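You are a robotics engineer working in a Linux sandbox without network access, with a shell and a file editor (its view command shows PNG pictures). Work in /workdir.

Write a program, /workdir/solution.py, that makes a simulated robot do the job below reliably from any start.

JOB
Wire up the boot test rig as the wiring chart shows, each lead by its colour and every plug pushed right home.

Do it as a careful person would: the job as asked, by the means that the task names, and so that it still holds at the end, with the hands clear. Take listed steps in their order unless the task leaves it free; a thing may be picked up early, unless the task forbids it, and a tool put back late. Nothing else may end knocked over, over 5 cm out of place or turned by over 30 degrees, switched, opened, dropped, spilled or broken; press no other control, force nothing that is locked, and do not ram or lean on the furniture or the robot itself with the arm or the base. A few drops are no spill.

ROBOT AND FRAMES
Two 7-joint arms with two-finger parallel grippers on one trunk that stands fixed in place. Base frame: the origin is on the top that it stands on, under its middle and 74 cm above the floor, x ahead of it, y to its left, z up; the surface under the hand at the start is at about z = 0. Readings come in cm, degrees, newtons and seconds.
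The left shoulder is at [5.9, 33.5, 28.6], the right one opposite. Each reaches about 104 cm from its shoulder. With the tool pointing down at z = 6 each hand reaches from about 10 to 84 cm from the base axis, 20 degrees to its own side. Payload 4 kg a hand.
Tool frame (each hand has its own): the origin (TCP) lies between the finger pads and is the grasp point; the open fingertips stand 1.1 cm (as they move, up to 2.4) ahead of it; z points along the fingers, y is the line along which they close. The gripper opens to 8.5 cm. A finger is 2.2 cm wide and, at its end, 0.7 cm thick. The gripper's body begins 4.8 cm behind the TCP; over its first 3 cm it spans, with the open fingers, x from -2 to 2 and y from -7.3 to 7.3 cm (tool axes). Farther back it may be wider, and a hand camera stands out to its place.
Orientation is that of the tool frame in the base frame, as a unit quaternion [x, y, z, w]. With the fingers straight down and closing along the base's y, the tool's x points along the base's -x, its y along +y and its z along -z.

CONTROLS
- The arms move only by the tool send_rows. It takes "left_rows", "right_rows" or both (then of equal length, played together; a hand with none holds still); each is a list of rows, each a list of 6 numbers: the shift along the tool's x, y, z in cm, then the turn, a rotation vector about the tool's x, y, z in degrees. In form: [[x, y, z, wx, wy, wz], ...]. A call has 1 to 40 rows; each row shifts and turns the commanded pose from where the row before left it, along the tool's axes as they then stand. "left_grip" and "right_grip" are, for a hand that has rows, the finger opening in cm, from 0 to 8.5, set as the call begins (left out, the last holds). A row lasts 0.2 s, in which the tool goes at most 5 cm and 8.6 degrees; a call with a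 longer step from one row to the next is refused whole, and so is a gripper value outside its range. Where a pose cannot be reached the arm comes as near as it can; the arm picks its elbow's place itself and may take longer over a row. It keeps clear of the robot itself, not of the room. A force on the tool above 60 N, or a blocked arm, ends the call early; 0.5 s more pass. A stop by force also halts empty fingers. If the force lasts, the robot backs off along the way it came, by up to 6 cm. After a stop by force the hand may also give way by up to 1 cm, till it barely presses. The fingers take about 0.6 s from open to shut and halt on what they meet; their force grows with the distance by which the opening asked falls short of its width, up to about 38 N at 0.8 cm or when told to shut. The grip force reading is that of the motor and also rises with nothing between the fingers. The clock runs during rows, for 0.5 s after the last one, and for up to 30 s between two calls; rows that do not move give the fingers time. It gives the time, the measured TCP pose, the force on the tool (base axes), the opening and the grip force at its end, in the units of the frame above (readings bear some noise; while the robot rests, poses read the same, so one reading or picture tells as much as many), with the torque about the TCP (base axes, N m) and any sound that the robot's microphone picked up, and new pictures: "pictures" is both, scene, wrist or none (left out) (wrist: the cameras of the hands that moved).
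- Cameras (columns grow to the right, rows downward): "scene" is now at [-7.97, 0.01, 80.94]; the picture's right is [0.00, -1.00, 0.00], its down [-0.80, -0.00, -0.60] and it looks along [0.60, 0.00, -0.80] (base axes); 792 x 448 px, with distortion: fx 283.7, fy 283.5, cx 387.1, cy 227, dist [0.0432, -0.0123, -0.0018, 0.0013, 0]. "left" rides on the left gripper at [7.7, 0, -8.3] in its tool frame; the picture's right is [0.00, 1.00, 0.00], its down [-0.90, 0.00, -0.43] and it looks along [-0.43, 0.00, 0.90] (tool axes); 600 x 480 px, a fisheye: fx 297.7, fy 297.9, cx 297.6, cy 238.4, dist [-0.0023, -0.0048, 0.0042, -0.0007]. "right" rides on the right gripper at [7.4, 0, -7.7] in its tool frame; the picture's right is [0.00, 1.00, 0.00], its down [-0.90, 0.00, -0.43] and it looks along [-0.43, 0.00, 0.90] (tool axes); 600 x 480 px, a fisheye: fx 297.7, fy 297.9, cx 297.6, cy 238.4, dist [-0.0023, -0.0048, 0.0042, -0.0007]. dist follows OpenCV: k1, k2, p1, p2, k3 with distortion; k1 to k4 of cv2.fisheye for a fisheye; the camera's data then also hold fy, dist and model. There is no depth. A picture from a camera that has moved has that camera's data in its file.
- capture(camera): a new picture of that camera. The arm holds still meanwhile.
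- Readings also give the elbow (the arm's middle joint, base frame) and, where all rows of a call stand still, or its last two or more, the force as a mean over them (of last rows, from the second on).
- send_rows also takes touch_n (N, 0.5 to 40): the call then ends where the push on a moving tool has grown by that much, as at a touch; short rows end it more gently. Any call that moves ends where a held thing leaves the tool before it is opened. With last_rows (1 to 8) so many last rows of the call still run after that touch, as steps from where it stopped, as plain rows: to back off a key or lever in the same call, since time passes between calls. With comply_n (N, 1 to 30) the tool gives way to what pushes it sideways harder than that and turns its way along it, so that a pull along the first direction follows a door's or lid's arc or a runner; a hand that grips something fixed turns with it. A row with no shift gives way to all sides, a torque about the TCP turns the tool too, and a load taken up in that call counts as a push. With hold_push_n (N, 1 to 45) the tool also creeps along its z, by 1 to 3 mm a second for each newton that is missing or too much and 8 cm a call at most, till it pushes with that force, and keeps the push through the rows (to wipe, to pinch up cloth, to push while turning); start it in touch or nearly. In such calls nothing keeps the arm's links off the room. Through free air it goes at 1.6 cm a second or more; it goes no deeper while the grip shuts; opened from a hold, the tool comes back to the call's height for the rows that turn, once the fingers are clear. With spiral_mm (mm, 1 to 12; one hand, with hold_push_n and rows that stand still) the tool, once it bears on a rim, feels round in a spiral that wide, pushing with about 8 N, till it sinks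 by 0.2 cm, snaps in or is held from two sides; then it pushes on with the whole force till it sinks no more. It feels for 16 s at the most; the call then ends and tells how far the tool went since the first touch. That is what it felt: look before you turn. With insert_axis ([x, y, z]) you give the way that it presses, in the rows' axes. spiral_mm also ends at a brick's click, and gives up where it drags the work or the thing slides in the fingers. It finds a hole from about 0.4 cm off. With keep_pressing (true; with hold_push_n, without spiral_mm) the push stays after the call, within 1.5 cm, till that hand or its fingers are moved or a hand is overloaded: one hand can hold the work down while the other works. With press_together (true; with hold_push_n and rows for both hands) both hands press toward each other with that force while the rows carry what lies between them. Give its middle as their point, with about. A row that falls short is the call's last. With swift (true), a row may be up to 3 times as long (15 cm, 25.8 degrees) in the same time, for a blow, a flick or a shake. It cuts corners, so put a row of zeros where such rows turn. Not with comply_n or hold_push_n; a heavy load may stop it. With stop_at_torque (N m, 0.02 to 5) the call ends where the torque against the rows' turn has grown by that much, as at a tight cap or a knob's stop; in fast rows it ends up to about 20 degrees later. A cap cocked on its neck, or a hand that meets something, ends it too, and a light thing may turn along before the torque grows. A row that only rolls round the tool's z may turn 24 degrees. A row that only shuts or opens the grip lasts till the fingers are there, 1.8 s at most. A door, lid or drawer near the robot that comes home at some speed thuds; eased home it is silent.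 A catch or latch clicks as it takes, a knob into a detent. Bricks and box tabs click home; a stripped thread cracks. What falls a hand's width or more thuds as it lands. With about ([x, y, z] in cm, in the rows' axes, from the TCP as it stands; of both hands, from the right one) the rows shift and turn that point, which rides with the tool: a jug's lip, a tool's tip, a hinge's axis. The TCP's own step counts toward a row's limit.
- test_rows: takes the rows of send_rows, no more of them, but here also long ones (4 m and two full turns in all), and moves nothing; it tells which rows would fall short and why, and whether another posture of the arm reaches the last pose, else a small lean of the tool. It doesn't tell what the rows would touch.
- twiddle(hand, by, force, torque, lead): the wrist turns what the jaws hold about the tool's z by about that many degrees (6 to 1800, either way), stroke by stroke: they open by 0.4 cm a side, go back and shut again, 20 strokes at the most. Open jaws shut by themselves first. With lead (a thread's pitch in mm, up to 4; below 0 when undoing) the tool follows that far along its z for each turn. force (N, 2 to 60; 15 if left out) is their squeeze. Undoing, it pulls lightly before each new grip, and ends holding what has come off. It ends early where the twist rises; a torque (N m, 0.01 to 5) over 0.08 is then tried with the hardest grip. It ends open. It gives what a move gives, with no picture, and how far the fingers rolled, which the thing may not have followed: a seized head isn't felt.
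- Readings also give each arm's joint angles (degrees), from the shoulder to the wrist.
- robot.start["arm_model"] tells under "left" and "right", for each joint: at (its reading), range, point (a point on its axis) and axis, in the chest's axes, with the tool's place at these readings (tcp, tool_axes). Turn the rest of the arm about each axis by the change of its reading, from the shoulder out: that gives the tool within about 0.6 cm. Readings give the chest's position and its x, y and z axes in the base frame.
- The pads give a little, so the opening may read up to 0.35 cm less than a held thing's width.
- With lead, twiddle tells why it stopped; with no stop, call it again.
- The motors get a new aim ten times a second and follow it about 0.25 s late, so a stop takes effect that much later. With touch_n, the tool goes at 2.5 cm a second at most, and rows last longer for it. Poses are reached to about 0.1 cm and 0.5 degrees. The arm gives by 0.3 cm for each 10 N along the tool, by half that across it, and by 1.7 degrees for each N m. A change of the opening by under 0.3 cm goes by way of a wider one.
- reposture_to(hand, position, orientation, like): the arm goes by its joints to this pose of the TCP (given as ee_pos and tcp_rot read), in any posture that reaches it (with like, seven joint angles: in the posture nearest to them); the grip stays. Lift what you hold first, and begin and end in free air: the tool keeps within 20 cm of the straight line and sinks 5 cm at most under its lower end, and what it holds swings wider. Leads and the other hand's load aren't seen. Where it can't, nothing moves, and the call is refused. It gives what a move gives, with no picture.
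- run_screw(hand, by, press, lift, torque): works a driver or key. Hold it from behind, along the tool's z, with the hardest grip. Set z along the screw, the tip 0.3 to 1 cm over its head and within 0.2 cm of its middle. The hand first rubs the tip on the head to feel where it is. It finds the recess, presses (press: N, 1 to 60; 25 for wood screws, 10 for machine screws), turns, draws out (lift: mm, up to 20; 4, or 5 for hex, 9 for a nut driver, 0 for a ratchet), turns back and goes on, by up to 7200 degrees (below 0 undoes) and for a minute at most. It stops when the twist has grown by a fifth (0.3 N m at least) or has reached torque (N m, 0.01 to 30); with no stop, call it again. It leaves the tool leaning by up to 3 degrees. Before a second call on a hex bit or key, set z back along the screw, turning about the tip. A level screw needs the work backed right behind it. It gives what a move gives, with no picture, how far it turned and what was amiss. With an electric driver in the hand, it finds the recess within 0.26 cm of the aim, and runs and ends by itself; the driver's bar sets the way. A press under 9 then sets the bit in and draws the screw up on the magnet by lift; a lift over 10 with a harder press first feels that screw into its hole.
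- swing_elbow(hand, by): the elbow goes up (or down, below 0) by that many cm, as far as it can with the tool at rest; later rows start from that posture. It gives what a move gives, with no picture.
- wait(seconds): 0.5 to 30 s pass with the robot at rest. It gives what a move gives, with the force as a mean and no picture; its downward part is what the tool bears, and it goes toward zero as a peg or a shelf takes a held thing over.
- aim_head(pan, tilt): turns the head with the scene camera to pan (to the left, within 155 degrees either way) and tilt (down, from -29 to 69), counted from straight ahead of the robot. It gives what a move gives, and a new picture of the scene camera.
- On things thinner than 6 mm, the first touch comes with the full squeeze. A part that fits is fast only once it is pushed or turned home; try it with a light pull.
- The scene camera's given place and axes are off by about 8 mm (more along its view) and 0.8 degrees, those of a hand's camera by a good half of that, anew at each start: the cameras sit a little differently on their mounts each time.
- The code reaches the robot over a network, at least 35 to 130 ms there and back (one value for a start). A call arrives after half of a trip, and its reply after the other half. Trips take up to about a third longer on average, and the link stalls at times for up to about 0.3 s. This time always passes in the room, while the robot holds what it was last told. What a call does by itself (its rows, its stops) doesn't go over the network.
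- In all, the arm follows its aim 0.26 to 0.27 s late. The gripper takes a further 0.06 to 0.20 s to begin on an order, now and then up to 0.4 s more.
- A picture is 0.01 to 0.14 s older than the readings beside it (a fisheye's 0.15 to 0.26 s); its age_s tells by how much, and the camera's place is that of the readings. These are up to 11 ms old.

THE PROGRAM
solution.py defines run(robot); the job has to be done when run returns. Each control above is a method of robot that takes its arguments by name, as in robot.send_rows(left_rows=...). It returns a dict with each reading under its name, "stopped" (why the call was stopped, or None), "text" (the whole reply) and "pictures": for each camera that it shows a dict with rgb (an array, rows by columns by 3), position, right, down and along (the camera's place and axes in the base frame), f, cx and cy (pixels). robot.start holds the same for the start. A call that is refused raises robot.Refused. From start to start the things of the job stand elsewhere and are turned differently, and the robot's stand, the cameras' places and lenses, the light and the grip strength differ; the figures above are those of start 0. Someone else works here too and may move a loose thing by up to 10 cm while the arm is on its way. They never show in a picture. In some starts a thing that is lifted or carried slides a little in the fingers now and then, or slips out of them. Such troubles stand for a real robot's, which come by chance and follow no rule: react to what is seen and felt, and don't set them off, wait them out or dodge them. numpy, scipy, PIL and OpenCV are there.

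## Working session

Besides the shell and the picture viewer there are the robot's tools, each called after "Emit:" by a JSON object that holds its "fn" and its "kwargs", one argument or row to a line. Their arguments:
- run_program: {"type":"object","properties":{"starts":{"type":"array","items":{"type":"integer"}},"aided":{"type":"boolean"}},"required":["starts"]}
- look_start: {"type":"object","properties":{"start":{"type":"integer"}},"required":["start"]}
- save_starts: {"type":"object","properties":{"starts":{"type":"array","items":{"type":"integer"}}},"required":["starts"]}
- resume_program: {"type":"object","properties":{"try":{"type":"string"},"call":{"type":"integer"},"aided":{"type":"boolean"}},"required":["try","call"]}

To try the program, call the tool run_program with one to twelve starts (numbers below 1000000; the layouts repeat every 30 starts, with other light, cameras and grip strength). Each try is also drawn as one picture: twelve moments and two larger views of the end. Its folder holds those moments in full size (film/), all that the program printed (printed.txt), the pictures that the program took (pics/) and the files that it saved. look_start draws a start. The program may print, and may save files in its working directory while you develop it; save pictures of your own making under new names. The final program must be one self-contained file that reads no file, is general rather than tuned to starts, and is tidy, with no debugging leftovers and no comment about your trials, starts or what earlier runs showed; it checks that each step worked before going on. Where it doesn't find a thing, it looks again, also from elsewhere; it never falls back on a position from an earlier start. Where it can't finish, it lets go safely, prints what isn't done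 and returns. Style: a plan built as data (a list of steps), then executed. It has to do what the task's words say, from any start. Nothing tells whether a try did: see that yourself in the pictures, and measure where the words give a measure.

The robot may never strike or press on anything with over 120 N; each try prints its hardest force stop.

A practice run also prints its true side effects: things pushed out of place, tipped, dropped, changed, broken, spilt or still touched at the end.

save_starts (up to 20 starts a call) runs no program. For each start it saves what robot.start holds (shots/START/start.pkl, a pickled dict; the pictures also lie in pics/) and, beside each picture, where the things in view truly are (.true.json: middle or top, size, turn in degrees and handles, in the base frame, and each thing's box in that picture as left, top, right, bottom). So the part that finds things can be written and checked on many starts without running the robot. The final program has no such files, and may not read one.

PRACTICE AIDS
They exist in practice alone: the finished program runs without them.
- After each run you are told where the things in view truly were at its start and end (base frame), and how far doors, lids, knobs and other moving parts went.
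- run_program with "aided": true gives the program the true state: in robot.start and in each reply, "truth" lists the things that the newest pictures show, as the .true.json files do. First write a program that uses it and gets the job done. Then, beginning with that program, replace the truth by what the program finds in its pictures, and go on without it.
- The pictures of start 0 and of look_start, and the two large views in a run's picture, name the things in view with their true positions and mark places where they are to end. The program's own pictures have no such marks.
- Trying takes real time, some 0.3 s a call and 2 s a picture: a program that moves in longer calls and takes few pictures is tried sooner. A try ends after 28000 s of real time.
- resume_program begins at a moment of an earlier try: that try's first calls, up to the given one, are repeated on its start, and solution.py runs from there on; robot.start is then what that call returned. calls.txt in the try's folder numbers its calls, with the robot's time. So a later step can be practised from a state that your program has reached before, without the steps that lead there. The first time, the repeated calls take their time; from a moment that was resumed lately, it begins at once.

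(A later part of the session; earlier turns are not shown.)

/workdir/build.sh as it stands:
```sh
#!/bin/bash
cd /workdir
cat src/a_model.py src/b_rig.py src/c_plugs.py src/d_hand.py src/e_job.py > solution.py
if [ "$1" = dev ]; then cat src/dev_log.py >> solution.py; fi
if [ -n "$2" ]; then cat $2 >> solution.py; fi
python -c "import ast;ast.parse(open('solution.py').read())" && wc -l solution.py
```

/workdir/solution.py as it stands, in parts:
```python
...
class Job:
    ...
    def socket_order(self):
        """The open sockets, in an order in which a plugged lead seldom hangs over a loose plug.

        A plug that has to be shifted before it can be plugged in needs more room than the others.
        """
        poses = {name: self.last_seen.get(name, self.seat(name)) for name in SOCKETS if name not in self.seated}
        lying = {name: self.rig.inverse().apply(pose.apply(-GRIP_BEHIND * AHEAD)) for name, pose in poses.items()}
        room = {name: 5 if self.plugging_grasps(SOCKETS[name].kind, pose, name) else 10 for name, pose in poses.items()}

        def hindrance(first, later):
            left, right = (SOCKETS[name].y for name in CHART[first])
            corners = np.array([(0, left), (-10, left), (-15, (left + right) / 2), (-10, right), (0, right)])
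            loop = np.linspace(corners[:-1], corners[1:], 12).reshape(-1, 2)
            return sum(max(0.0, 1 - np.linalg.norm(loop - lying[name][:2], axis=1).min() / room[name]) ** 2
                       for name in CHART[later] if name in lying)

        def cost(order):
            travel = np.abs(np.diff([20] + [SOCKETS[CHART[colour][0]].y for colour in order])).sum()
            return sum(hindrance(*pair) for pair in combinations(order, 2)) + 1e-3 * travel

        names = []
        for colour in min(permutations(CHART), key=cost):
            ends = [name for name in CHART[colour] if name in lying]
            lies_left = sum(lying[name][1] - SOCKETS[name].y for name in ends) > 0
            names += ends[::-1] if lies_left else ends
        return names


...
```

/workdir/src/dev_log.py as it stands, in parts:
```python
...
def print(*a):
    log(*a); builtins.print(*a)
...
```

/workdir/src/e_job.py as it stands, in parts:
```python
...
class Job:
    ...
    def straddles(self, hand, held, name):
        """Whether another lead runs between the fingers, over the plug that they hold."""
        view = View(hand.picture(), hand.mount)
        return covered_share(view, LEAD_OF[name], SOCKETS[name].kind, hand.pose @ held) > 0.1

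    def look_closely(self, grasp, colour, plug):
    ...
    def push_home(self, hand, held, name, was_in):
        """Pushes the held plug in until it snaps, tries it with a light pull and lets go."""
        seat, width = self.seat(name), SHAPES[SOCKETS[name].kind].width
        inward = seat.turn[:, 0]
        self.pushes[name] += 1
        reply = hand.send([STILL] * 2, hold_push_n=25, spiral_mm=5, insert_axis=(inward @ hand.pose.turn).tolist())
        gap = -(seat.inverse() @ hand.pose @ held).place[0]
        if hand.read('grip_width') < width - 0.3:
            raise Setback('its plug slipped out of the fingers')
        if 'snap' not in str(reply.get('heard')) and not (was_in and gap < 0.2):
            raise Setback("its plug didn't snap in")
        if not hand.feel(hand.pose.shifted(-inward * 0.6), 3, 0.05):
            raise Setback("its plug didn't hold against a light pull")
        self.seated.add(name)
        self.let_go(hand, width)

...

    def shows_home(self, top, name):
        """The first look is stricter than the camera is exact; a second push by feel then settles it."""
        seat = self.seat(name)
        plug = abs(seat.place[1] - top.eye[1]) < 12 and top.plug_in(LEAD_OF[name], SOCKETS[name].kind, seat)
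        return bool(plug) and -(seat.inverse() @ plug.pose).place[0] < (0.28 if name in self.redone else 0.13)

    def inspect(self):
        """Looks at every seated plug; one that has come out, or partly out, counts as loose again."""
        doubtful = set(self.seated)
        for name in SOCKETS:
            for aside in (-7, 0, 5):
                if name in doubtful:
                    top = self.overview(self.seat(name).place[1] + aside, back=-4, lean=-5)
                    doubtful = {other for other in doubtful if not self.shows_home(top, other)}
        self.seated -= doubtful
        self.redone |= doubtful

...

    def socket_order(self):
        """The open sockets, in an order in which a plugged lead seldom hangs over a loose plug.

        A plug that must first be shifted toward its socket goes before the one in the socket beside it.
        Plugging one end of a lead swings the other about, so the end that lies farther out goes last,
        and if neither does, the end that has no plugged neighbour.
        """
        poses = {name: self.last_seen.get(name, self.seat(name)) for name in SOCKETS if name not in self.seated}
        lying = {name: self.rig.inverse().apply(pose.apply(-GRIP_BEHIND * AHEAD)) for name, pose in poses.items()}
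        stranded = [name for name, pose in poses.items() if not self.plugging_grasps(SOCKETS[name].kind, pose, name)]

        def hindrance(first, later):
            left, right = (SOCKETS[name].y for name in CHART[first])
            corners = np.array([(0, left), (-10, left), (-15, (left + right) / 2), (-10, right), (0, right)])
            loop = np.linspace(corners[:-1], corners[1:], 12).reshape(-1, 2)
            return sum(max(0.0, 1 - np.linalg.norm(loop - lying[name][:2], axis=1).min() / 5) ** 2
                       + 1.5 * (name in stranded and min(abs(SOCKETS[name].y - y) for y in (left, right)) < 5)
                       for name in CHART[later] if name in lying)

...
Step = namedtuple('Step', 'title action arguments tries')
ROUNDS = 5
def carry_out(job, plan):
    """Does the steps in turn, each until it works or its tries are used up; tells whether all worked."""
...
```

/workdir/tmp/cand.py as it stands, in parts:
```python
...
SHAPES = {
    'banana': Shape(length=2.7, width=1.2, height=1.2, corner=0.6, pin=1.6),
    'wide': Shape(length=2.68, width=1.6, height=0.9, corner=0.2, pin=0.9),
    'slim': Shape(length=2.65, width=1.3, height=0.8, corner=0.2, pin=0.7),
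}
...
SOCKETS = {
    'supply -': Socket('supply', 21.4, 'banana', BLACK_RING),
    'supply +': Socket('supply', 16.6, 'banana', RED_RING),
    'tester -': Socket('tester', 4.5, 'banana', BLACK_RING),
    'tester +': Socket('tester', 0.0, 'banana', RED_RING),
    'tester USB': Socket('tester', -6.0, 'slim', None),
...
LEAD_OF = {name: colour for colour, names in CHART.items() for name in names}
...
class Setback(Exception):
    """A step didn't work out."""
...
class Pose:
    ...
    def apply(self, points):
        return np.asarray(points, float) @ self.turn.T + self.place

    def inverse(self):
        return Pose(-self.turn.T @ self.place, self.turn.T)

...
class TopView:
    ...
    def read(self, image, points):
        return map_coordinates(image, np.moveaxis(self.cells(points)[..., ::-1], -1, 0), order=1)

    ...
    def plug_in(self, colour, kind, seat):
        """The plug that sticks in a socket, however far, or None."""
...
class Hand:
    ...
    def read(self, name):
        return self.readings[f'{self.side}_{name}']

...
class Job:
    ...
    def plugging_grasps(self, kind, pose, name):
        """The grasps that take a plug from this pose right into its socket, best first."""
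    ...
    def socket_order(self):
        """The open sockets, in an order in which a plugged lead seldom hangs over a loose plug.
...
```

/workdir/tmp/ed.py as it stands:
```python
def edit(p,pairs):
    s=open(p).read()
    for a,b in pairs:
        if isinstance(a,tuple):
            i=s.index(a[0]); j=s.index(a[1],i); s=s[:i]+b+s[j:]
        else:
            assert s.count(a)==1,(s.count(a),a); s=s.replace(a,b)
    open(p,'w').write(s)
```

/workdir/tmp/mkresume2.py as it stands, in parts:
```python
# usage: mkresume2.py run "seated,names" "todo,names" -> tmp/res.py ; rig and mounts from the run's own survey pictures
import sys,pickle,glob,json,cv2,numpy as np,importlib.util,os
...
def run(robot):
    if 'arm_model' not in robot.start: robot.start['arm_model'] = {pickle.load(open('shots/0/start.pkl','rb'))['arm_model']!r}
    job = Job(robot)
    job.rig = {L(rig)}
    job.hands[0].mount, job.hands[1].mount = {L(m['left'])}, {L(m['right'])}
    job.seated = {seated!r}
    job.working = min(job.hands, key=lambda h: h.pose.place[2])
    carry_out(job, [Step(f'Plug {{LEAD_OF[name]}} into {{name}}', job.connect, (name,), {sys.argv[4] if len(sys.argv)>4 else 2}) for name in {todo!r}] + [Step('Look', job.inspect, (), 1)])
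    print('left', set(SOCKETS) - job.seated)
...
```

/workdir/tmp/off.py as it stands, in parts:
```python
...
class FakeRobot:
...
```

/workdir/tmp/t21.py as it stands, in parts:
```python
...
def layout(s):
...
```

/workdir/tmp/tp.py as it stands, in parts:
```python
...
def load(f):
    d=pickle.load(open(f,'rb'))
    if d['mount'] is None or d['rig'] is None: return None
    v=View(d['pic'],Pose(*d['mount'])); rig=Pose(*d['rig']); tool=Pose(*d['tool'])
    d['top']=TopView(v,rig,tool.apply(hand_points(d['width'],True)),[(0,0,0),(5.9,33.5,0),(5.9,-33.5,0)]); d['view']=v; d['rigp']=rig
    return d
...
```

```bash
cd /workdir && cat tmp/off.py | head -40; cat > tmp/t32.py <<'E'
__name__='x'
exec(open('tmp/t21.py').read())
import importlib.util
spec=importlib.util.spec_from_file_location('v2','tmp/final_v2.py'); V2=importlib.util.module_from_spec(spec); spec.loader.exec_module(V2)
short=lambda o:' '.join(n.replace('supply ','s').replace('tester ','t').replace('meter ','m').replace('charger ','c') for n in o)
for s in range(30):
    job=layout(s); o3=job.socket_order()
    j2=V2.Job(FakeRobot()); j2.rig=V2.Pose(job.rig.place,job.rig.turn); j2.last_seen={k:V2.Pose(p.place,p.turn) for k,p in job.last_seen.items()}
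    o2=j2.socket_order()
    info=[]
    for name,pose in job.last_seen.items():
        kind=SOCKETS[name].kind
        if not job.plugging_grasps(kind,pose,name):
            seat=job.seat(name)
            n=sum(bool(job.plugging_grasps(kind,Pose((*seat.apply((x,y,0))[:2],SHAPES[kind].height/2)),name)) for x in (-6,-10) for y in (-6,0,6))
            info.append(f'{short([name])}:{n}')
    print(s,job.rig.place[:2].round(),'|',short(o2),'|',short(o3) if o3!=o2 else 'same','|',*info,flush=True)
E
./build.sh >/dev/null; cp solution.py tmp/cand.py; timeout 550 python tmp/t32.py; cp tmp/final_v2.py solution.py
```

```text
import pickle,sys,glob,time
for f in ('a_model','b_rig','c_plugs','d_hand','e_job'): exec(open(f'src/{f}.py').read())
np.set_printoptions(precision=2,suppress=True,linewidth=200)
class FakeRobot:
    start=pickle.load(open('shots/0/start.pkl','rb'))
    class Refused(Exception): pass
def job_at(f):
    d=pickle.load(open(f,'rb'))
    job=Job(FakeRobot()); job.rig=Pose(*d['rig']); job.seated=set(d['seated'])
    v=View(d['pic'],Pose(*d['mount'])); tool=Pose(*d['tool'])
    top=TopView(v,job.rig,tool.apply(hand_points(d['width'],True)),job.feet)
    return job,top
0 [45.  0.] | c5V mIN mOUT tUSB s+ t+ t- s- | c5V mIN mOUT tUSB t+ s+ t- s- |
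1 [45.  1.] | s+ t+ t- s- tUSB mOUT mIN c5V | s+ t+ t- s- mIN c5V tUSB mOUT | mIN:6
2 [35. -4.] | t+ s+ t- s- c5V mIN mOUT tUSB | same | mIN:1 c5V:0
3 [45.  0.] | s+ t+ t- s- tUSB mOUT mIN c5V | s+ t+ t- s- mIN c5V tUSB mOUT | mIN:6 c5V:6
4 [45.  1.] | mOUT tUSB mIN c5V s+ t+ t- s- | mOUT tUSB mIN c5V t+ s+ t- s- |
5 [45.  0.] | s+ t+ t- s- mOUT tUSB mIN c5V | same |
6 [40. -4.] | t+ s+ t- s- mIN c5V mOUT tUSB | same | mIN:4 c5V:4
7 [40. -5.] | s+ t+ t- s- c5V mIN mOUT tUSB | same | mIN:4
8 [40. -4.] | s+ t+ t- s- tUSB mOUT mIN c5V | t- s- s+ t+ tUSB mOUT mIN c5V | s-:6 c5V:4
9 [40.  6.] | s- t- s+ t+ tUSB mOUT mIN c5V | same |
10 [35. 10.] | s+ t+ t- s- mOUT tUSB mIN c5V | t- s- s+ t+ tUSB mOUT mIN c5V | s-:2 c5V:5
11 [45. -5.] | t+ s+ t- s- tUSB mOUT mIN c5V | t+ s+ t- s- mIN c5V tUSB mOUT | mIN:6 c5V:6
12 [45.  0.] | t+ s+ t- s- tUSB mOUT mIN c5V | same |
13 [45.  5.] | t+ s+ t- s- tUSB mOUT c5V mIN | same |
14 [45.  6.] | t- s- c5V mIN mOUT tUSB s+ t+ | same |
15 [40. -9.] | s+ t+ t- s- tUSB mOUT mIN c5V | t- s- s+ t+ tUSB mOUT mIN c5V | t-:6 c5V:5
16 [45. -5.] | mOUT tUSB c5V mIN s+ t+ t- s- | mOUT tUSB mIN c5V t+ s+ t- s- |
17 [35.  1.] | t- s- s+ t+ c5V mIN mOUT tUSB | same | s-:5
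18 [45.  0.] | t- s- s+ t+ tUSB mOUT c5V mIN | same |
19 [40. -5.] | c5V mIN mOUT tUSB t+ s+ t- s- | same |
20 [45.  0.] | t+ s+ t- s- tUSB mOUT c5V mIN | t+ s+ t- s- tUSB mOUT mIN c5V |
21 [45.  1.] | t+ s+ t- s- tUSB mOUT c5V mIN | t+ s+ t- s- tUSB mOUT mIN c5V | c5V:6
22 [45.  0.] | c5V mIN mOUT tUSB s+ t+ t- s- | c5V mIN mOUT tUSB t- s- s+ t+ | s-:6
23 [40.  6.] | s+ t+ s- t- tUSB mOUT mIN c5V | same |
24 [45.  0.] | t+ s+ t- s- mOUT tUSB mIN c5V | t+ s+ t- s- tUSB mOUT mIN c5V |
25 [45. -4.] | s+ t+ t- s- tUSB mOUT mIN c5V | same |
26 [35. -4.] | s+ t+ t- s- c5V mIN tUSB mOUT | same | mIN:1 c5V:0
27 [40.  0.] | s+ t+ t- s- mOUT tUSB mIN c5V | t- s- s+ t+ tUSB mOUT mIN c5V | s-:6 c5V:3
28 [40. -4.] | t- s- s+ t+ tUSB mOUT mIN c5V | t- s- s+ t+ mIN c5V tUSB mOUT | mIN:4 c5V:4
29 [45.  6.] | t+ s+ t- s- tUSB mOUT mIN c5V | same |
```

```bash
cd /workdir && python - <<'E'
import pickle,numpy as np
out=pickle.load(open('tmp/gaps.pkl','rb'))
rows=[(round(float(x[4]),2),r[-3:],x[0],round(x[1])) for r,res in out.items() if res for x in res]
print(len(rows),sorted(rows)[:14])
E
ls runs/046_start138/pics/*.png | sed 's/.*\///' | tail -14 | tr '\n' ' '; grep -A28 "connect meter IN" runs/046_start138/log.txt | head -34 | cut -c1-150
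```

```text
449 [(0.75, '138', 'charger 5V', -6), (0.84, '196', 'tester -', 11), (0.85, '150', 'tester -', 12), (0.85, '191', 'tester -', 11), (0.86, '136', 'tester -', 11), (0.86, '191', 'tester -', -10), (0.86, '192', 'tester -', -10), (0.87, '131', 'tester -', -10), (0.87, '138', 'tester -', -10), (0.87, '151', 'tester -', -10), (0.87, '196', 'tester -', -10), (0.88, '127', 'supply -', 7), (0.88, '128', 'tester -', -10), (0.88, '129', 'tester -', -10)]
186_left.png 198_right.png 201_right.png 208_right.png 219_right.png 222_right.png 230_right.png 240_right.png 264_right.png 268_right.png 274_right.png 288_left.png 291_left.png 297_right.png    > connect meter IN 
   > overview -19.256976329373806 
      .  322.2 r n5 [ 43.98 -19.23  17.33] yaw -0 w 2.61 F [-0.7  0.8  0.4] q [ -8  41 -41  87  16  79 145]
      .  322.9 r n1 [ 43.99 -19.28  17.33] yaw -0 w 2.61 F [ 0.6  0.1 -0.3] q [ -8  41 -41  87  16  79 145] SNAP 37
   > loose_plugs white 
     plug meter IN slim [ 41.98 -17.68   0.4 ] 17 score 0.95 true slim err [0.13 0.06 0.  ] 0.1 tilt 90
   > shift meter IN by_cable=False 
   > park right
      .  334.6 r n6 [ 41.71 -19.54  40.03] yaw -0 w 3.0 F [-0.1  0.8  0.9] q [ -8  29 -46  62   9 113 146]
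      .  341.1 l n19 [ 27.5  -27.44  16.62] yaw 96 w 3.0 F [0.4 0.5 1. ] q [ 62  48 -17  62  12  64   7]
   > take 0.4 
      .  343.2 l n8 [ 27.33 -27.72   3.47] yaw 96 w 1.4 F [ 0.5  0.5 -0.2] q [ 62  57 -15  70  14  47   5]
      .  344.0 l n1 [ 27.52 -27.47   3.8 ] yaw 96 w 1.4 F [-0.9 -0.3 -0.6] q [ 62  56 -15  70  14  47   5]
      .  345.3 l n4 [ 27.53 -27.3    2.96] yaw 96 w 1.4 F [-0.3 -0.7  0.3] q [ 62  57 -15  71  15  47   5]
      .  346.3 l n1 [ 27.54 -27.27   3.02] yaw 96 w 0.62 F [0.6 0.9 0.3] q [ 62  57 -15  71  15  47   5]
      .  348.3 l n7 [ 27.65 -27.35   2.58] yaw 96 w 0.62 F [-0.7  0.3  0.6] q [ 62  57 -15  70  15  46   5] STOP stopped in row 7 (left hand): the for
      .  349.2 l n1 [ 27.65 -27.35   2.57] yaw 96 w 0.25 F [-1.4 -0.7  0.5] q [ 62  57 -15  70  15  46   5]
     took True aim [ 27.49 -27.45   2.49]
      .  351.4 l n5 [ 25.82 -28.07   3.42] yaw 84 w 0.25 F [ 2.3 -0.7  1.2] q [ 61  57 -19  70  17  47  15] STOP stopped in row 5 (left hand): the for
      .  352.1 l n1 [ 25.89 -28.01   3.22] yaw 83 w 0.25 F [ 3.3 -0.6  0.5] q [ 61  58 -19  70  17  48  16]
      .  353.8 l n5 [ 26.03 -28.05   2.63] yaw 83 w 0.25 F [ 1.5 -0.5  1.1] q [ 61  58 -19  70  17  47  15] STOP stopped in row 5 (left hand): the for
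      .  354.8 l n1 [ 25.88 -28.06   2.58] yaw 83 w 1.43 F [-0.2 -0.5  0.7] q [ 61  58 -19  70  17  47  15]
      .  356.3 l n5 [ 25.46 -27.96  10.43] yaw 83 w 1.43 F [ 0.1  0.4 -0.6] q [ 61  52 -20  68  16  56  16]
   < shift cpu 9.5
Plug white into meter IN: its plug lay out of reach
   > steady 
      .  357.3 l n1 [ 25.47 -27.98  10.44] yaw 83 w 2.63 F [ 0.3 -0.3  0.6] q [ 61  52 -20  68  16  56  16]
      .  358.0 l n1 [ 25.27 -27.94  11.58] yaw 83 w 2.63 F [0.  0.4 0.1] q [ 61  51 -20  67  16  57  16]
   > connect meter IN 
   > overview -15.80183937334607 
   > park left
      .  361.0 l n11 [42.09  0.2  39.99] yaw 83 w 3.04 F [0.5 0.5 0. ] q [ 22  22 -26  64   3  90  51]
      .  369.9 r n10 [ 43.9  -15.69  17.09] yaw 0 w 2.6 F [ 0.6 -0.3 -0.7] q [  5  39 -25  85   6  77 150]
      .  371.4 r n1 [ 43.92 -15.68  16.97] yaw 0 w 2.6 F [0.  0.4 0. ] q [  5  39 -25  85   7  77 150] SNAP 38
```

```bash
cd /workdir && python - <<'E'
import sys; sys.path.insert(0,'tmp')
from ed import edit
edit('src/e_job.py',[
('hand.pose @ held) > 0.1\n','hand.pose @ held) > 0.08\n'),
('''            raise Setback("its plug didn't snap in")
''','''            raise Setback("its plug didn't snap in")
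        if gap > 0.19 and self.pushes[name] < 3:
            raise Setback('its plug stopped short of home')
'''),
(('    def shows_home(self','    def inspect('),'''    def shows_home(self, top, name):
        """Whether a plug sits square and deep; one that a second push has confirmed is judged more mildly."""
        seat = self.seat(name)
        least_score, widest_gap = (0.6, 0.28) if name in self.redone else (0.8, 0.13)
        plug = abs(seat.place[1] - top.eye[1]) < 12 and top.plug_in(LEAD_OF[name], SOCKETS[name].kind, seat)
        return bool(plug) and plug.score > least_score and -(seat.inverse() @ plug.pose).place[0] < widest_gap

'''),
('''    def socket_order(self):
''','''    def cramped(self, name):
        """Whether a plug can be taken to a socket from few of the places in front of it."""
        kind, seat = SOCKETS[name].kind, self.seat(name)
        places = [Pose((*seat.apply((x, y, 0))[:2], SHAPES[kind].height / 2)) for x in (-6, -10) for y in (-6, 0, 6)]
        return np.mean([bool(self.plugging_grasps(kind, place, name)) for place in places]) < 0.6

    def socket_order(self):
'''),
('''        A plug that must first be shifted toward its socket goes before the one in the socket beside it.
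''','''        A plug that must first be shifted needs more room, and at a cramped socket goes before its neighbour.
'''),
('''        stranded = [name for name, pose in poses.items() if not self.plugging_grasps(SOCKETS[name].kind, pose, name)]
''','''        room = {name: 5 if self.plugging_grasps(SOCKETS[name].kind, pose, name) else 10 for name, pose in poses.items()}
        urgent = [name for name in poses if room[name] > 5 and self.cramped(name)]
'''),
('axis=1).min() / 5) ** 2','axis=1).min() / room[name]) ** 2'),
('name in stranded and','name in urgent and'),
])
E
./build.sh >/dev/null; awk 'length>120{print FILENAME": "FNR}' solution.py; cp solution.py tmp/cand.py; cp tmp/final_v2.py solution.py; timeout 550 python tmp/t32.py | grep -v same
```

```text
0 [45.  0.] | c5V mIN mOUT tUSB s+ t+ t- s- | c5V mIN mOUT tUSB t+ s+ t- s- |
4 [45.  1.] | mOUT tUSB mIN c5V s+ t+ t- s- | mOUT tUSB mIN c5V t+ s+ t- s- |
10 [35. 10.] | s+ t+ t- s- mOUT tUSB mIN c5V | t- s- s+ t+ tUSB mOUT mIN c5V | s-:2 c5V:5
16 [45. -5.] | mOUT tUSB c5V mIN s+ t+ t- s- | mOUT tUSB mIN c5V t+ s+ t- s- |
20 [45.  0.] | t+ s+ t- s- tUSB mOUT c5V mIN | t+ s+ t- s- tUSB mOUT mIN c5V |
21 [45.  1.] | t+ s+ t- s- tUSB mOUT c5V mIN | t+ s+ t- s- tUSB mOUT mIN c5V | c5V:6
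24 [45.  0.] | t+ s+ t- s- mOUT tUSB mIN c5V | t+ s+ t- s- tUSB mOUT mIN c5V |
27 [40.  0.] | s+ t+ t- s- mOUT tUSB mIN c5V | s+ t+ t- s- tUSB mOUT mIN c5V | s-:6 c5V:3
```

```bash
cd /workdir && tail -14 runs/046_start138/calls.txt | tr '\n' ';'; python tmp/mkresume2.py 046_start138 "supply -,tester -,supply +,tester +,tester USB,meter OUT,meter IN,charger 5V" "x" 1 && python - <<'E'
s=open('tmp/res.py').read()
i=s.index("    carry_out(job")
s=s[:i]+'''    for name in SOCKETS: job.tries[name] = 1; job.pushes[name] = 1
    carry_out(job, [Step('Look the plugs over', job.inspect, (), 2)])
    for _ in range(ROUNDS):
        wiring = [Step(f'Plug {LEAD_OF[name]} into {name}', job.connect, (name,), 5) for name in job.socket_order()]
        if wiring:
            carry_out(job, wiring + [Step('Look the plugs over', job.inspect, (), 2)])
    print('left', set(SOCKETS) - job.seated, 'redone', job.redone)
'''
open('tmp/res.py','w').write(s)
E
./build.sh dev tmp/res.py
```

```text
246 403.2 s reposture_to;247 403.2 s test_rows;248 406.7 s send_rows;249 408.3 s send_rows;250 408.7 s test_rows;251 410.6 s send_rows;252 411.3 s send_rows;253 413.7 s send_rows;254 416.2 s reposture_to;255 416.2 s test_rows;256 418.6 s send_rows;257 419.3 s send_rows;258 421.5 s send_rows;259 423.3 s reposture_to;[4.49708220e+01 4.82608546e-01 1.43809811e-02] -0.11596650986913859 {'left': 25, 'right': 21}
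1333 solution.py
```

Emit:
{"fn": "resume_program", "kwargs": {
  "try": "046_start138",
  "call": 257,
  "aided": true
}}

```text
start 138: the program ran to its end; ended at 441 s after 16 calls; force stops 0; side effects: none; picture: runs/047_start138/film.png
truly, at the start (base frame, cm): black lead middle [28.5, 20.2, 0.2]; black banana plug middle [38.3, 25.6, 0.6], turned -85.0 degrees; black banana plug middle [39.0, 16.6, 0.6], turned -85.0 degrees; red lead middle [21.8, 3.2, 0.2]; red banana plug middle [31.4, 8.9, 0.6], turned -83.0 degrees; red banana plug middle [32.5, 0.0, 0.6], turned -83.0 degrees; blue lead middle [27.4, -16.7, 0.3]; blue slim usb plug middle [37.2, -12.5, 0.4], turned -92.0 degrees; blue wide usb plug middle [37.1, -21.5, 0.5], turned -94.0 degrees; white lead middle [29.3, -18.2, 0.2]; white slim usb plug middle [40.2, -17.8, 0.4], turned -112.0 degrees; white wide usb plug middle [36.5, -26.1, 0.5], turned -106.0 degrees
truly, at the end (base frame, cm): black lead middle [34.8, 13.4, 2.6]; black banana plug middle [44.0, 21.9, 5.0], turned -90.0 degrees; black banana plug middle [44.0, 5.0, 5.0], turned -90.0 degrees; red lead middle [34.7, 8.9, 2.8]; red banana plug middle [44.0, 17.1, 5.0], turned -90.0 degrees; red banana plug middle [44.0, 0.5, 5.0], turned -90.0 degrees; blue lead middle [34.2, -11.1, 3.0]; blue slim usb plug middle [43.5, -5.5, 5.0], turned -90.0 degrees; blue wide usb plug middle [43.6, -16.6, 5.1], turned -90.0 degrees; white lead middle [34.1, -26.9, 2.8]; white slim usb plug middle [43.5, -21.4, 5.1], turned -90.0 degrees; white wide usb plug middle [43.5, -33.3, 4.9], turned -96.0 degrees
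left set() redone set()
```

```bash
cd /workdir && cp tmp/final_v2.py solution.py; grep -vE "^      \. |plug_in|park" runs/047_start138/log.txt | cut -c1-170 | head -60
```

```text
   > inspect 
   > overview 14.882603922543463 
     in socket black (np.float32(0.96), 0.0, 'true banana err [ 0.01 -0.02  0.01] -0.1 tilt 90')
     in socket black (np.float32(0.86), 0.05, 'true banana err [ 0.03 -0.02  0.01] -0.1 tilt 90')
     in socket red (np.float32(0.97), 0.05, 'true banana err [-0.05 -0.02  0.01] -0.1 tilt 90')
   > overview -6.517352243562058 
     in socket blue (np.float32(0.99), 0.0, 'true slim err [ 0.03 -0.02  0.01] -0.1 tilt 90')
     in socket red (np.float32(0.96), 0.05, 'true banana err [ 0.02 -0.02  0.01] -0.1 tilt 89')
     in socket blue (np.float32(0.95), 0.05, 'true wide err [ 0.06 -0.02 -0.09] -0.1 tilt 87')
   > overview -28.41730738551117 
     in socket white (np.float32(0.68), 0.05, 'true wide err [ 0.14 -0.06  0.11] 5.9 tilt 95')
     in socket white (np.float32(0.94), 0.05, 'true slim err [ 0.05 -0.02 -0.09] -0.1 tilt 87')
   > overview -40.517282600925974 
     in socket white (np.float32(0.84), 0.05, 'true wide err [ 0.14 -0.06  0.11] 5.9 tilt 95')
   > socket_order 
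     order []
   > socket_order 
     order []
   > socket_order 
     order []
   > socket_order 
     order []
   > socket_order 
     order []
left set() redone set()
```

```bash
cd /workdir && sed -i 's/else (0.8, 0.13)/else (0.87, 0.13)/' src/e_job.py && ./build.sh dev tmp/res.py
```

```text
1333 solution.py
```

Emit:
{"fn": "resume_program", "kwargs": {
  "try": "046_start138",
  "call": 257,
  "aided": true
}}

```text
start 138: the program ran to its end; ended at 488 s after 46 calls; force stops 0; side effects: none; picture: runs/048_start138/film.png
truly, at the start (base frame, cm): black lead middle [28.5, 20.2, 0.2]; black banana plug middle [38.3, 25.6, 0.6], turned -85.0 degrees; black banana plug middle [39.0, 16.6, 0.6], turned -85.0 degrees; red lead middle [21.8, 3.2, 0.2]; red banana plug middle [31.4, 8.9, 0.6], turned -83.0 degrees; red banana plug middle [32.5, 0.0, 0.6], turned -83.0 degrees; blue lead middle [27.4, -16.7, 0.3]; blue slim usb plug middle [37.2, -12.5, 0.4], turned -92.0 degrees; blue wide usb plug middle [37.1, -21.5, 0.5], turned -94.0 degrees; white lead middle [29.3, -18.2, 0.2]; white slim usb plug middle [40.2, -17.8, 0.4], turned -112.0 degrees; white wide usb plug middle [36.5, -26.1, 0.5], turned -106.0 degrees
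truly, at the end (base frame, cm): black lead middle [34.8, 13.4, 2.6]; black banana plug middle [44.0, 21.9, 5.0], turned -90.0 degrees; black banana plug middle [44.0, 5.0, 5.0], turned -90.0 degrees; red lead middle [34.7, 8.9, 2.8]; red banana plug middle [44.0, 17.1, 5.0], turned -90.0 degrees; red banana plug middle [44.0, 0.5, 5.0], turned -90.0 degrees; blue lead middle [34.2, -11.1, 3.0]; blue slim usb plug middle [43.5, -5.5, 5.0], turned -90.0 degrees; blue wide usb plug middle [43.6, -16.6, 5.1], turned -90.0 degrees; white lead middle [34.2, -27.4, 3.1]; white slim usb plug middle [43.5, -21.4, 5.1], turned -89.0 degrees; white wide usb plug middle [43.6, -33.5, 5.1], turned -90.0 degrees
left set() redone {'charger 5V'}
```

```bash
cd /workdir && cp tmp/final_v2.py solution.py; grep -vE "^      \. |plug_in|park" runs/048_start138/log.txt | cut -c1-170 | head -60
```

```text
   > inspect 
   > overview 14.882603922543463 
     in socket red (np.float32(0.96), 0.05, 'true banana err [-0.05 -0.02  0.01] -0.1 tilt 90')
     in socket black (np.float32(0.93), 0.0, 'true banana err [ 0.01 -0.02  0.01] -0.1 tilt 90')
     in socket black (np.float32(0.89), 0.05, 'true banana err [-0.07 -0.02  0.01] -0.1 tilt 90')
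   > overview -6.517352243562058 
     in socket blue (np.float32(0.95), 0.05, 'true wide err [ 0.06 -0.02 -0.09] -0.1 tilt 87')
     in socket red (np.float32(0.93), 0.05, 'true banana err [ 0.02 -0.02  0.01] -0.1 tilt 89')
     in socket blue (np.float32(0.98), 0.0, 'true slim err [ 0.03 -0.02  0.01] -0.1 tilt 90')
   > overview -28.41730738551117 
     in socket white (np.float32(0.94), 0.05, 'true slim err [ 0.05 -0.02 -0.09] -0.1 tilt 87')
     in socket white (np.float32(0.72), 0.05, 'true wide err [ 0.14 -0.06  0.11] 5.9 tilt 95')
   > overview -40.517282600925974 
     in socket white (np.float32(0.86), 0.05, 'true wide err [ 0.14 -0.06  0.11] 5.9 tilt 95')
   > overview -33.517282600925974 
     in socket white (np.float32(0.77), 0.05, 'true wide err [ 0.14 -0.06  0.11] 5.9 tilt 95')
   > overview -28.517282600925974 
     in socket white (np.float32(0.69), 0.0, 'true wide err [ 0.09 -0.07  0.11] 5.9 tilt 95')
   > socket_order 
     order ['charger 5V']
   > connect charger 5V 
   > overview -30.517282600925967 
   > loose_plugs white 
     in socket white (np.float32(0.62), 0.1, 'true wide err [-0.01 -0.08  0.11] 5.9 tilt 95')
   > push_again charger 5V 
   > push_home charger 5V True 
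     GAP charger 5V | -0.033 | None | [[0.46, 0.02, 0.41]]
   > inspect 
   > overview 14.882603922543463 
     in socket red (np.float32(0.96), 0.0, 'true banana err [ 0.   -0.02  0.01] -0.1 tilt 90')
     in socket black (np.float32(0.94), 0.0, 'true banana err [ 0.01 -0.02  0.01] -0.1 tilt 90')
     in socket black (np.float32(0.88), 0.0, 'true banana err [-0.02 -0.02  0.01] -0.1 tilt 90')
   > overview -6.517352243562058 
     in socket blue (np.float32(0.98), 0.05, 'true wide err [ 0.06 -0.02 -0.09] -0.1 tilt 87')
     in socket red (np.float32(0.96), 0.0, 'true banana err [-0.03 -0.02  0.01] -0.1 tilt 89')
     in socket blue (np.float32(0.96), 0.0, 'true slim err [ 0.03 -0.02  0.01] -0.1 tilt 90')
   > overview -28.41730738551117 
     in socket white (np.float32(0.94), 0.1, 'true slim err [ 0.1  -0.04 -0.09] -1.1 tilt 88')
     in socket white (np.float32(0.94), 0.1, 'true wide err [ 0.07 -0.02 -0.09] -0.1 tilt 86')
   > socket_order 
     order []
   > socket_order 
     order []
   > socket_order 
     order []
   > socket_order 
     order []
left set() redone {'charger 5V'}
```

```bash
cd /workdir && ./build.sh && awk 'length>120{print FILENAME": "FNR}' solution.py; cp solution.py tmp/final_v4.py; rm -rf src_bak_v4; cp -r src src_bak_v4; md5sum solution.py; diff tmp/final_v2.py solution.py; grep -nE "open\(|truth|pickle|log\(" solution.py
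```

```text
1227 solution.py
5883ad0689018f518cfda3a9496e6671  solution.py
25c25
<     'banana': Shape(length=2.8, width=1.2, height=1.2, corner=0.6, pin=1.6),
---
>     'banana': Shape(length=2.7, width=1.2, height=1.2, corner=0.6, pin=1.6),
364a365,374
> def covered_share(view, colour, kind, pose):
>     """How much of the top of a plug at this pose shows in another hue than its own."""
>     shape = SHAPES[kind]
>     half = shape.width / 2 - 0.15
>     spots = grid((-0.6, half, shape.height / 2 - shape.corner / 3), -LEFT * half / 7, -AHEAD * 0.1, 15, 19)
>     r, g, b = np.moveaxis(view.sample(view.project(pose.apply(spots))) + 4, -1, 0)
>     hued = {'red': r > 1.6 * g, 'blue': b > 1.6 * r}
>     return float(np.mean(~hued[colour] if colour in hued else hued['red'] | hued['blue']))
> 
> 
503c513
<         for gap in np.arange(-0.3, SHAPES[kind].pin + 0.3, 0.1):
---
>         for gap in np.arange(-0.3, SHAPES[kind].pin + 0.3, 0.05):
677a688
> TAIL_GRIP_BEHIND = 2.3  # lets the hand stand upright at a tall box; only round plugs are held so
683c694
< SHIFT_LEANS = (0, 8, -8, 16, -16, 24, -24)
---
> SHIFT_LEANS = (0, -4, 8, -8, 16, -16, 24, -24)
710,711c721,722
<         self.seated = set()
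<         self.tries, self.hindered = Counter(), Counter()  # per socket
---
>         self.seated, self.redone = set(), set()
>         self.tries, self.hindered, self.pushes = Counter(), Counter(), Counter()  # per socket
863c874
<     def take(self, hand, pose, width, roll=0):
---
>     def take(self, hand, pose, width, roll=0, flatten=False):
868c879,880
<         is met with the hand rolled alike, held lightly and set flat before it is squeezed.
---
>         is met with the hand rolled alike, held lightly and set flat before it is squeezed. To flatten
>         one whose tail may stand off the bench, that light hold is taken higher up.
880c892,894
<                 if roll:
---
>                 if flatten:
>                     hand.move(hand.pose.shifted(UP * 0.55))
>                 if roll or flatten:
911,912c925,927
<         from_face = -self.rig.inverse().apply(pose.apply(AHEAD * pin))[0]
<         lifted = pose.shifted(UP * (CARRY_HEIGHT - pose.place[2]) - AHEAD * max(0.0, 4 - from_face))
---
>         x, y, _ = self.rig.inverse().apply(pose.apply(AHEAD * pin))
>         overhung = any(abs(SOCKETS[other].y - y) < 3 for other in self.seated)
>         lifted = pose.shifted(UP * (CARRY_HEIGHT - pose.place[2]) - AHEAD * max(0.0, x + (4 if overhung else 1.5)))
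921a937,938
>         tools = [tool_on(shape.height, GRIP_BEHIND, lean) for lean in LEANS]
>         tools += [tool_on(shape.height, TAIL_GRIP_BEHIND, lean) for lean in (5, 2) if kind == 'banana']
923,924c940
<                  for rank, lean in enumerate(LEANS)
<                  for slack, grasp in self.grasps(tool_on(shape.height, GRIP_BEHIND, lean), way, shape.width)]
---
>                  for rank, tool in enumerate(tools) for slack, grasp in self.grasps(tool, way, shape.width)]
943c959
<             self.shift(top, name, plug.pose, by_cable=True)
---
>             self.shift(top, name, plug.pose, by_cable=self.hindered[name] != 3)
957c973
<                 if not self.take(hand, pose @ grasp.tool, width, roll):
---
>                 if not self.take(hand, pose @ grasp.tool, width, roll, flatten=self.pushes[name] % 2):
959d974
<                 return close, Pose((hand.pose.inverse() @ pose).place * (1, 0, 1), grasp.tool.turn.T)
961a977,982
>                 continue
>             held = Pose((hand.pose.inverse() @ pose).place * (1, 0, 1), grasp.tool.turn.T)
>             if self.hindered[name] < 4 and self.straddles(hand, held, name):
>                 self.let_go(hand, width)
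>                 return None
>             return close, held
963a985,989
>     def straddles(self, hand, held, name):
>         """Whether another lead runs between the fingers, over the plug that they hold."""
>         view = View(hand.picture(), hand.mount)
>         return covered_share(view, LEAD_OF[name], SOCKETS[name].kind, hand.pose @ held) > 0.08
> 
994a1021
>         self.pushes[name] += 1
1000a1028,1029
>         if gap > 0.19 and self.pushes[name] < 3:
>             raise Setback('its plug stopped short of home')
1100a1130
>         """Whether a plug sits square and deep; one that a second push has confirmed is judged more mildly."""
1101a1132
>         least_score, widest_gap = (0.6, 0.28) if name in self.redone else (0.87, 0.13)
1103c1134
<         return bool(plug) and plug.pose.distance(seat) < 0.35
---
>         return bool(plug) and plug.score > least_score and -(seat.inverse() @ plug.pose).place[0] < widest_gap
1113a1145
>         self.redone |= doubtful
1120a1153,1158
>     def cramped(self, name):
>         """Whether a plug can be taken to a socket from few of the places in front of it."""
>         kind, seat = SOCKETS[name].kind, self.seat(name)
>         places = [Pose((*seat.apply((x, y, 0))[:2], SHAPES[kind].height / 2)) for x in (-6, -10) for y in (-6, 0, 6)]
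>         return np.mean([bool(self.plugging_grasps(kind, place, name)) for place in places]) < 0.6
> 
1124c1162,1164
<         A plug that has to be shifted before it can be plugged in needs more room than the others.
---
>         A plug that must first be shifted needs more room, and at a cramped socket goes before its neighbour.
>         Plugging one end of a lead swings the other about, so the end that lies farther out goes last,
>         and if neither does, the end that has no plugged neighbour.
1128a1169
>         urgent = [name for name in poses if room[name] > 5 and self.cramped(name)]
1134a1176
>                        + 1.5 * (name in urgent and min(abs(SOCKETS[name].y - y) for y in (left, right)) < 5)
1144c1186,1188
<             lies_left = sum(lying[name][1] - SOCKETS[name].y for name in ends) > 0
---
>             left_hemmed, right_hemmed = (any(abs(SOCKETS[name].y - SOCKETS[other].y) < 7 for other in names)
>                                          for name in CHART[colour])
>             lies_left = sum(lying[name][1] - SOCKETS[name].y for name in ends) > 8 * (left_hemmed - right_hemmed)
```

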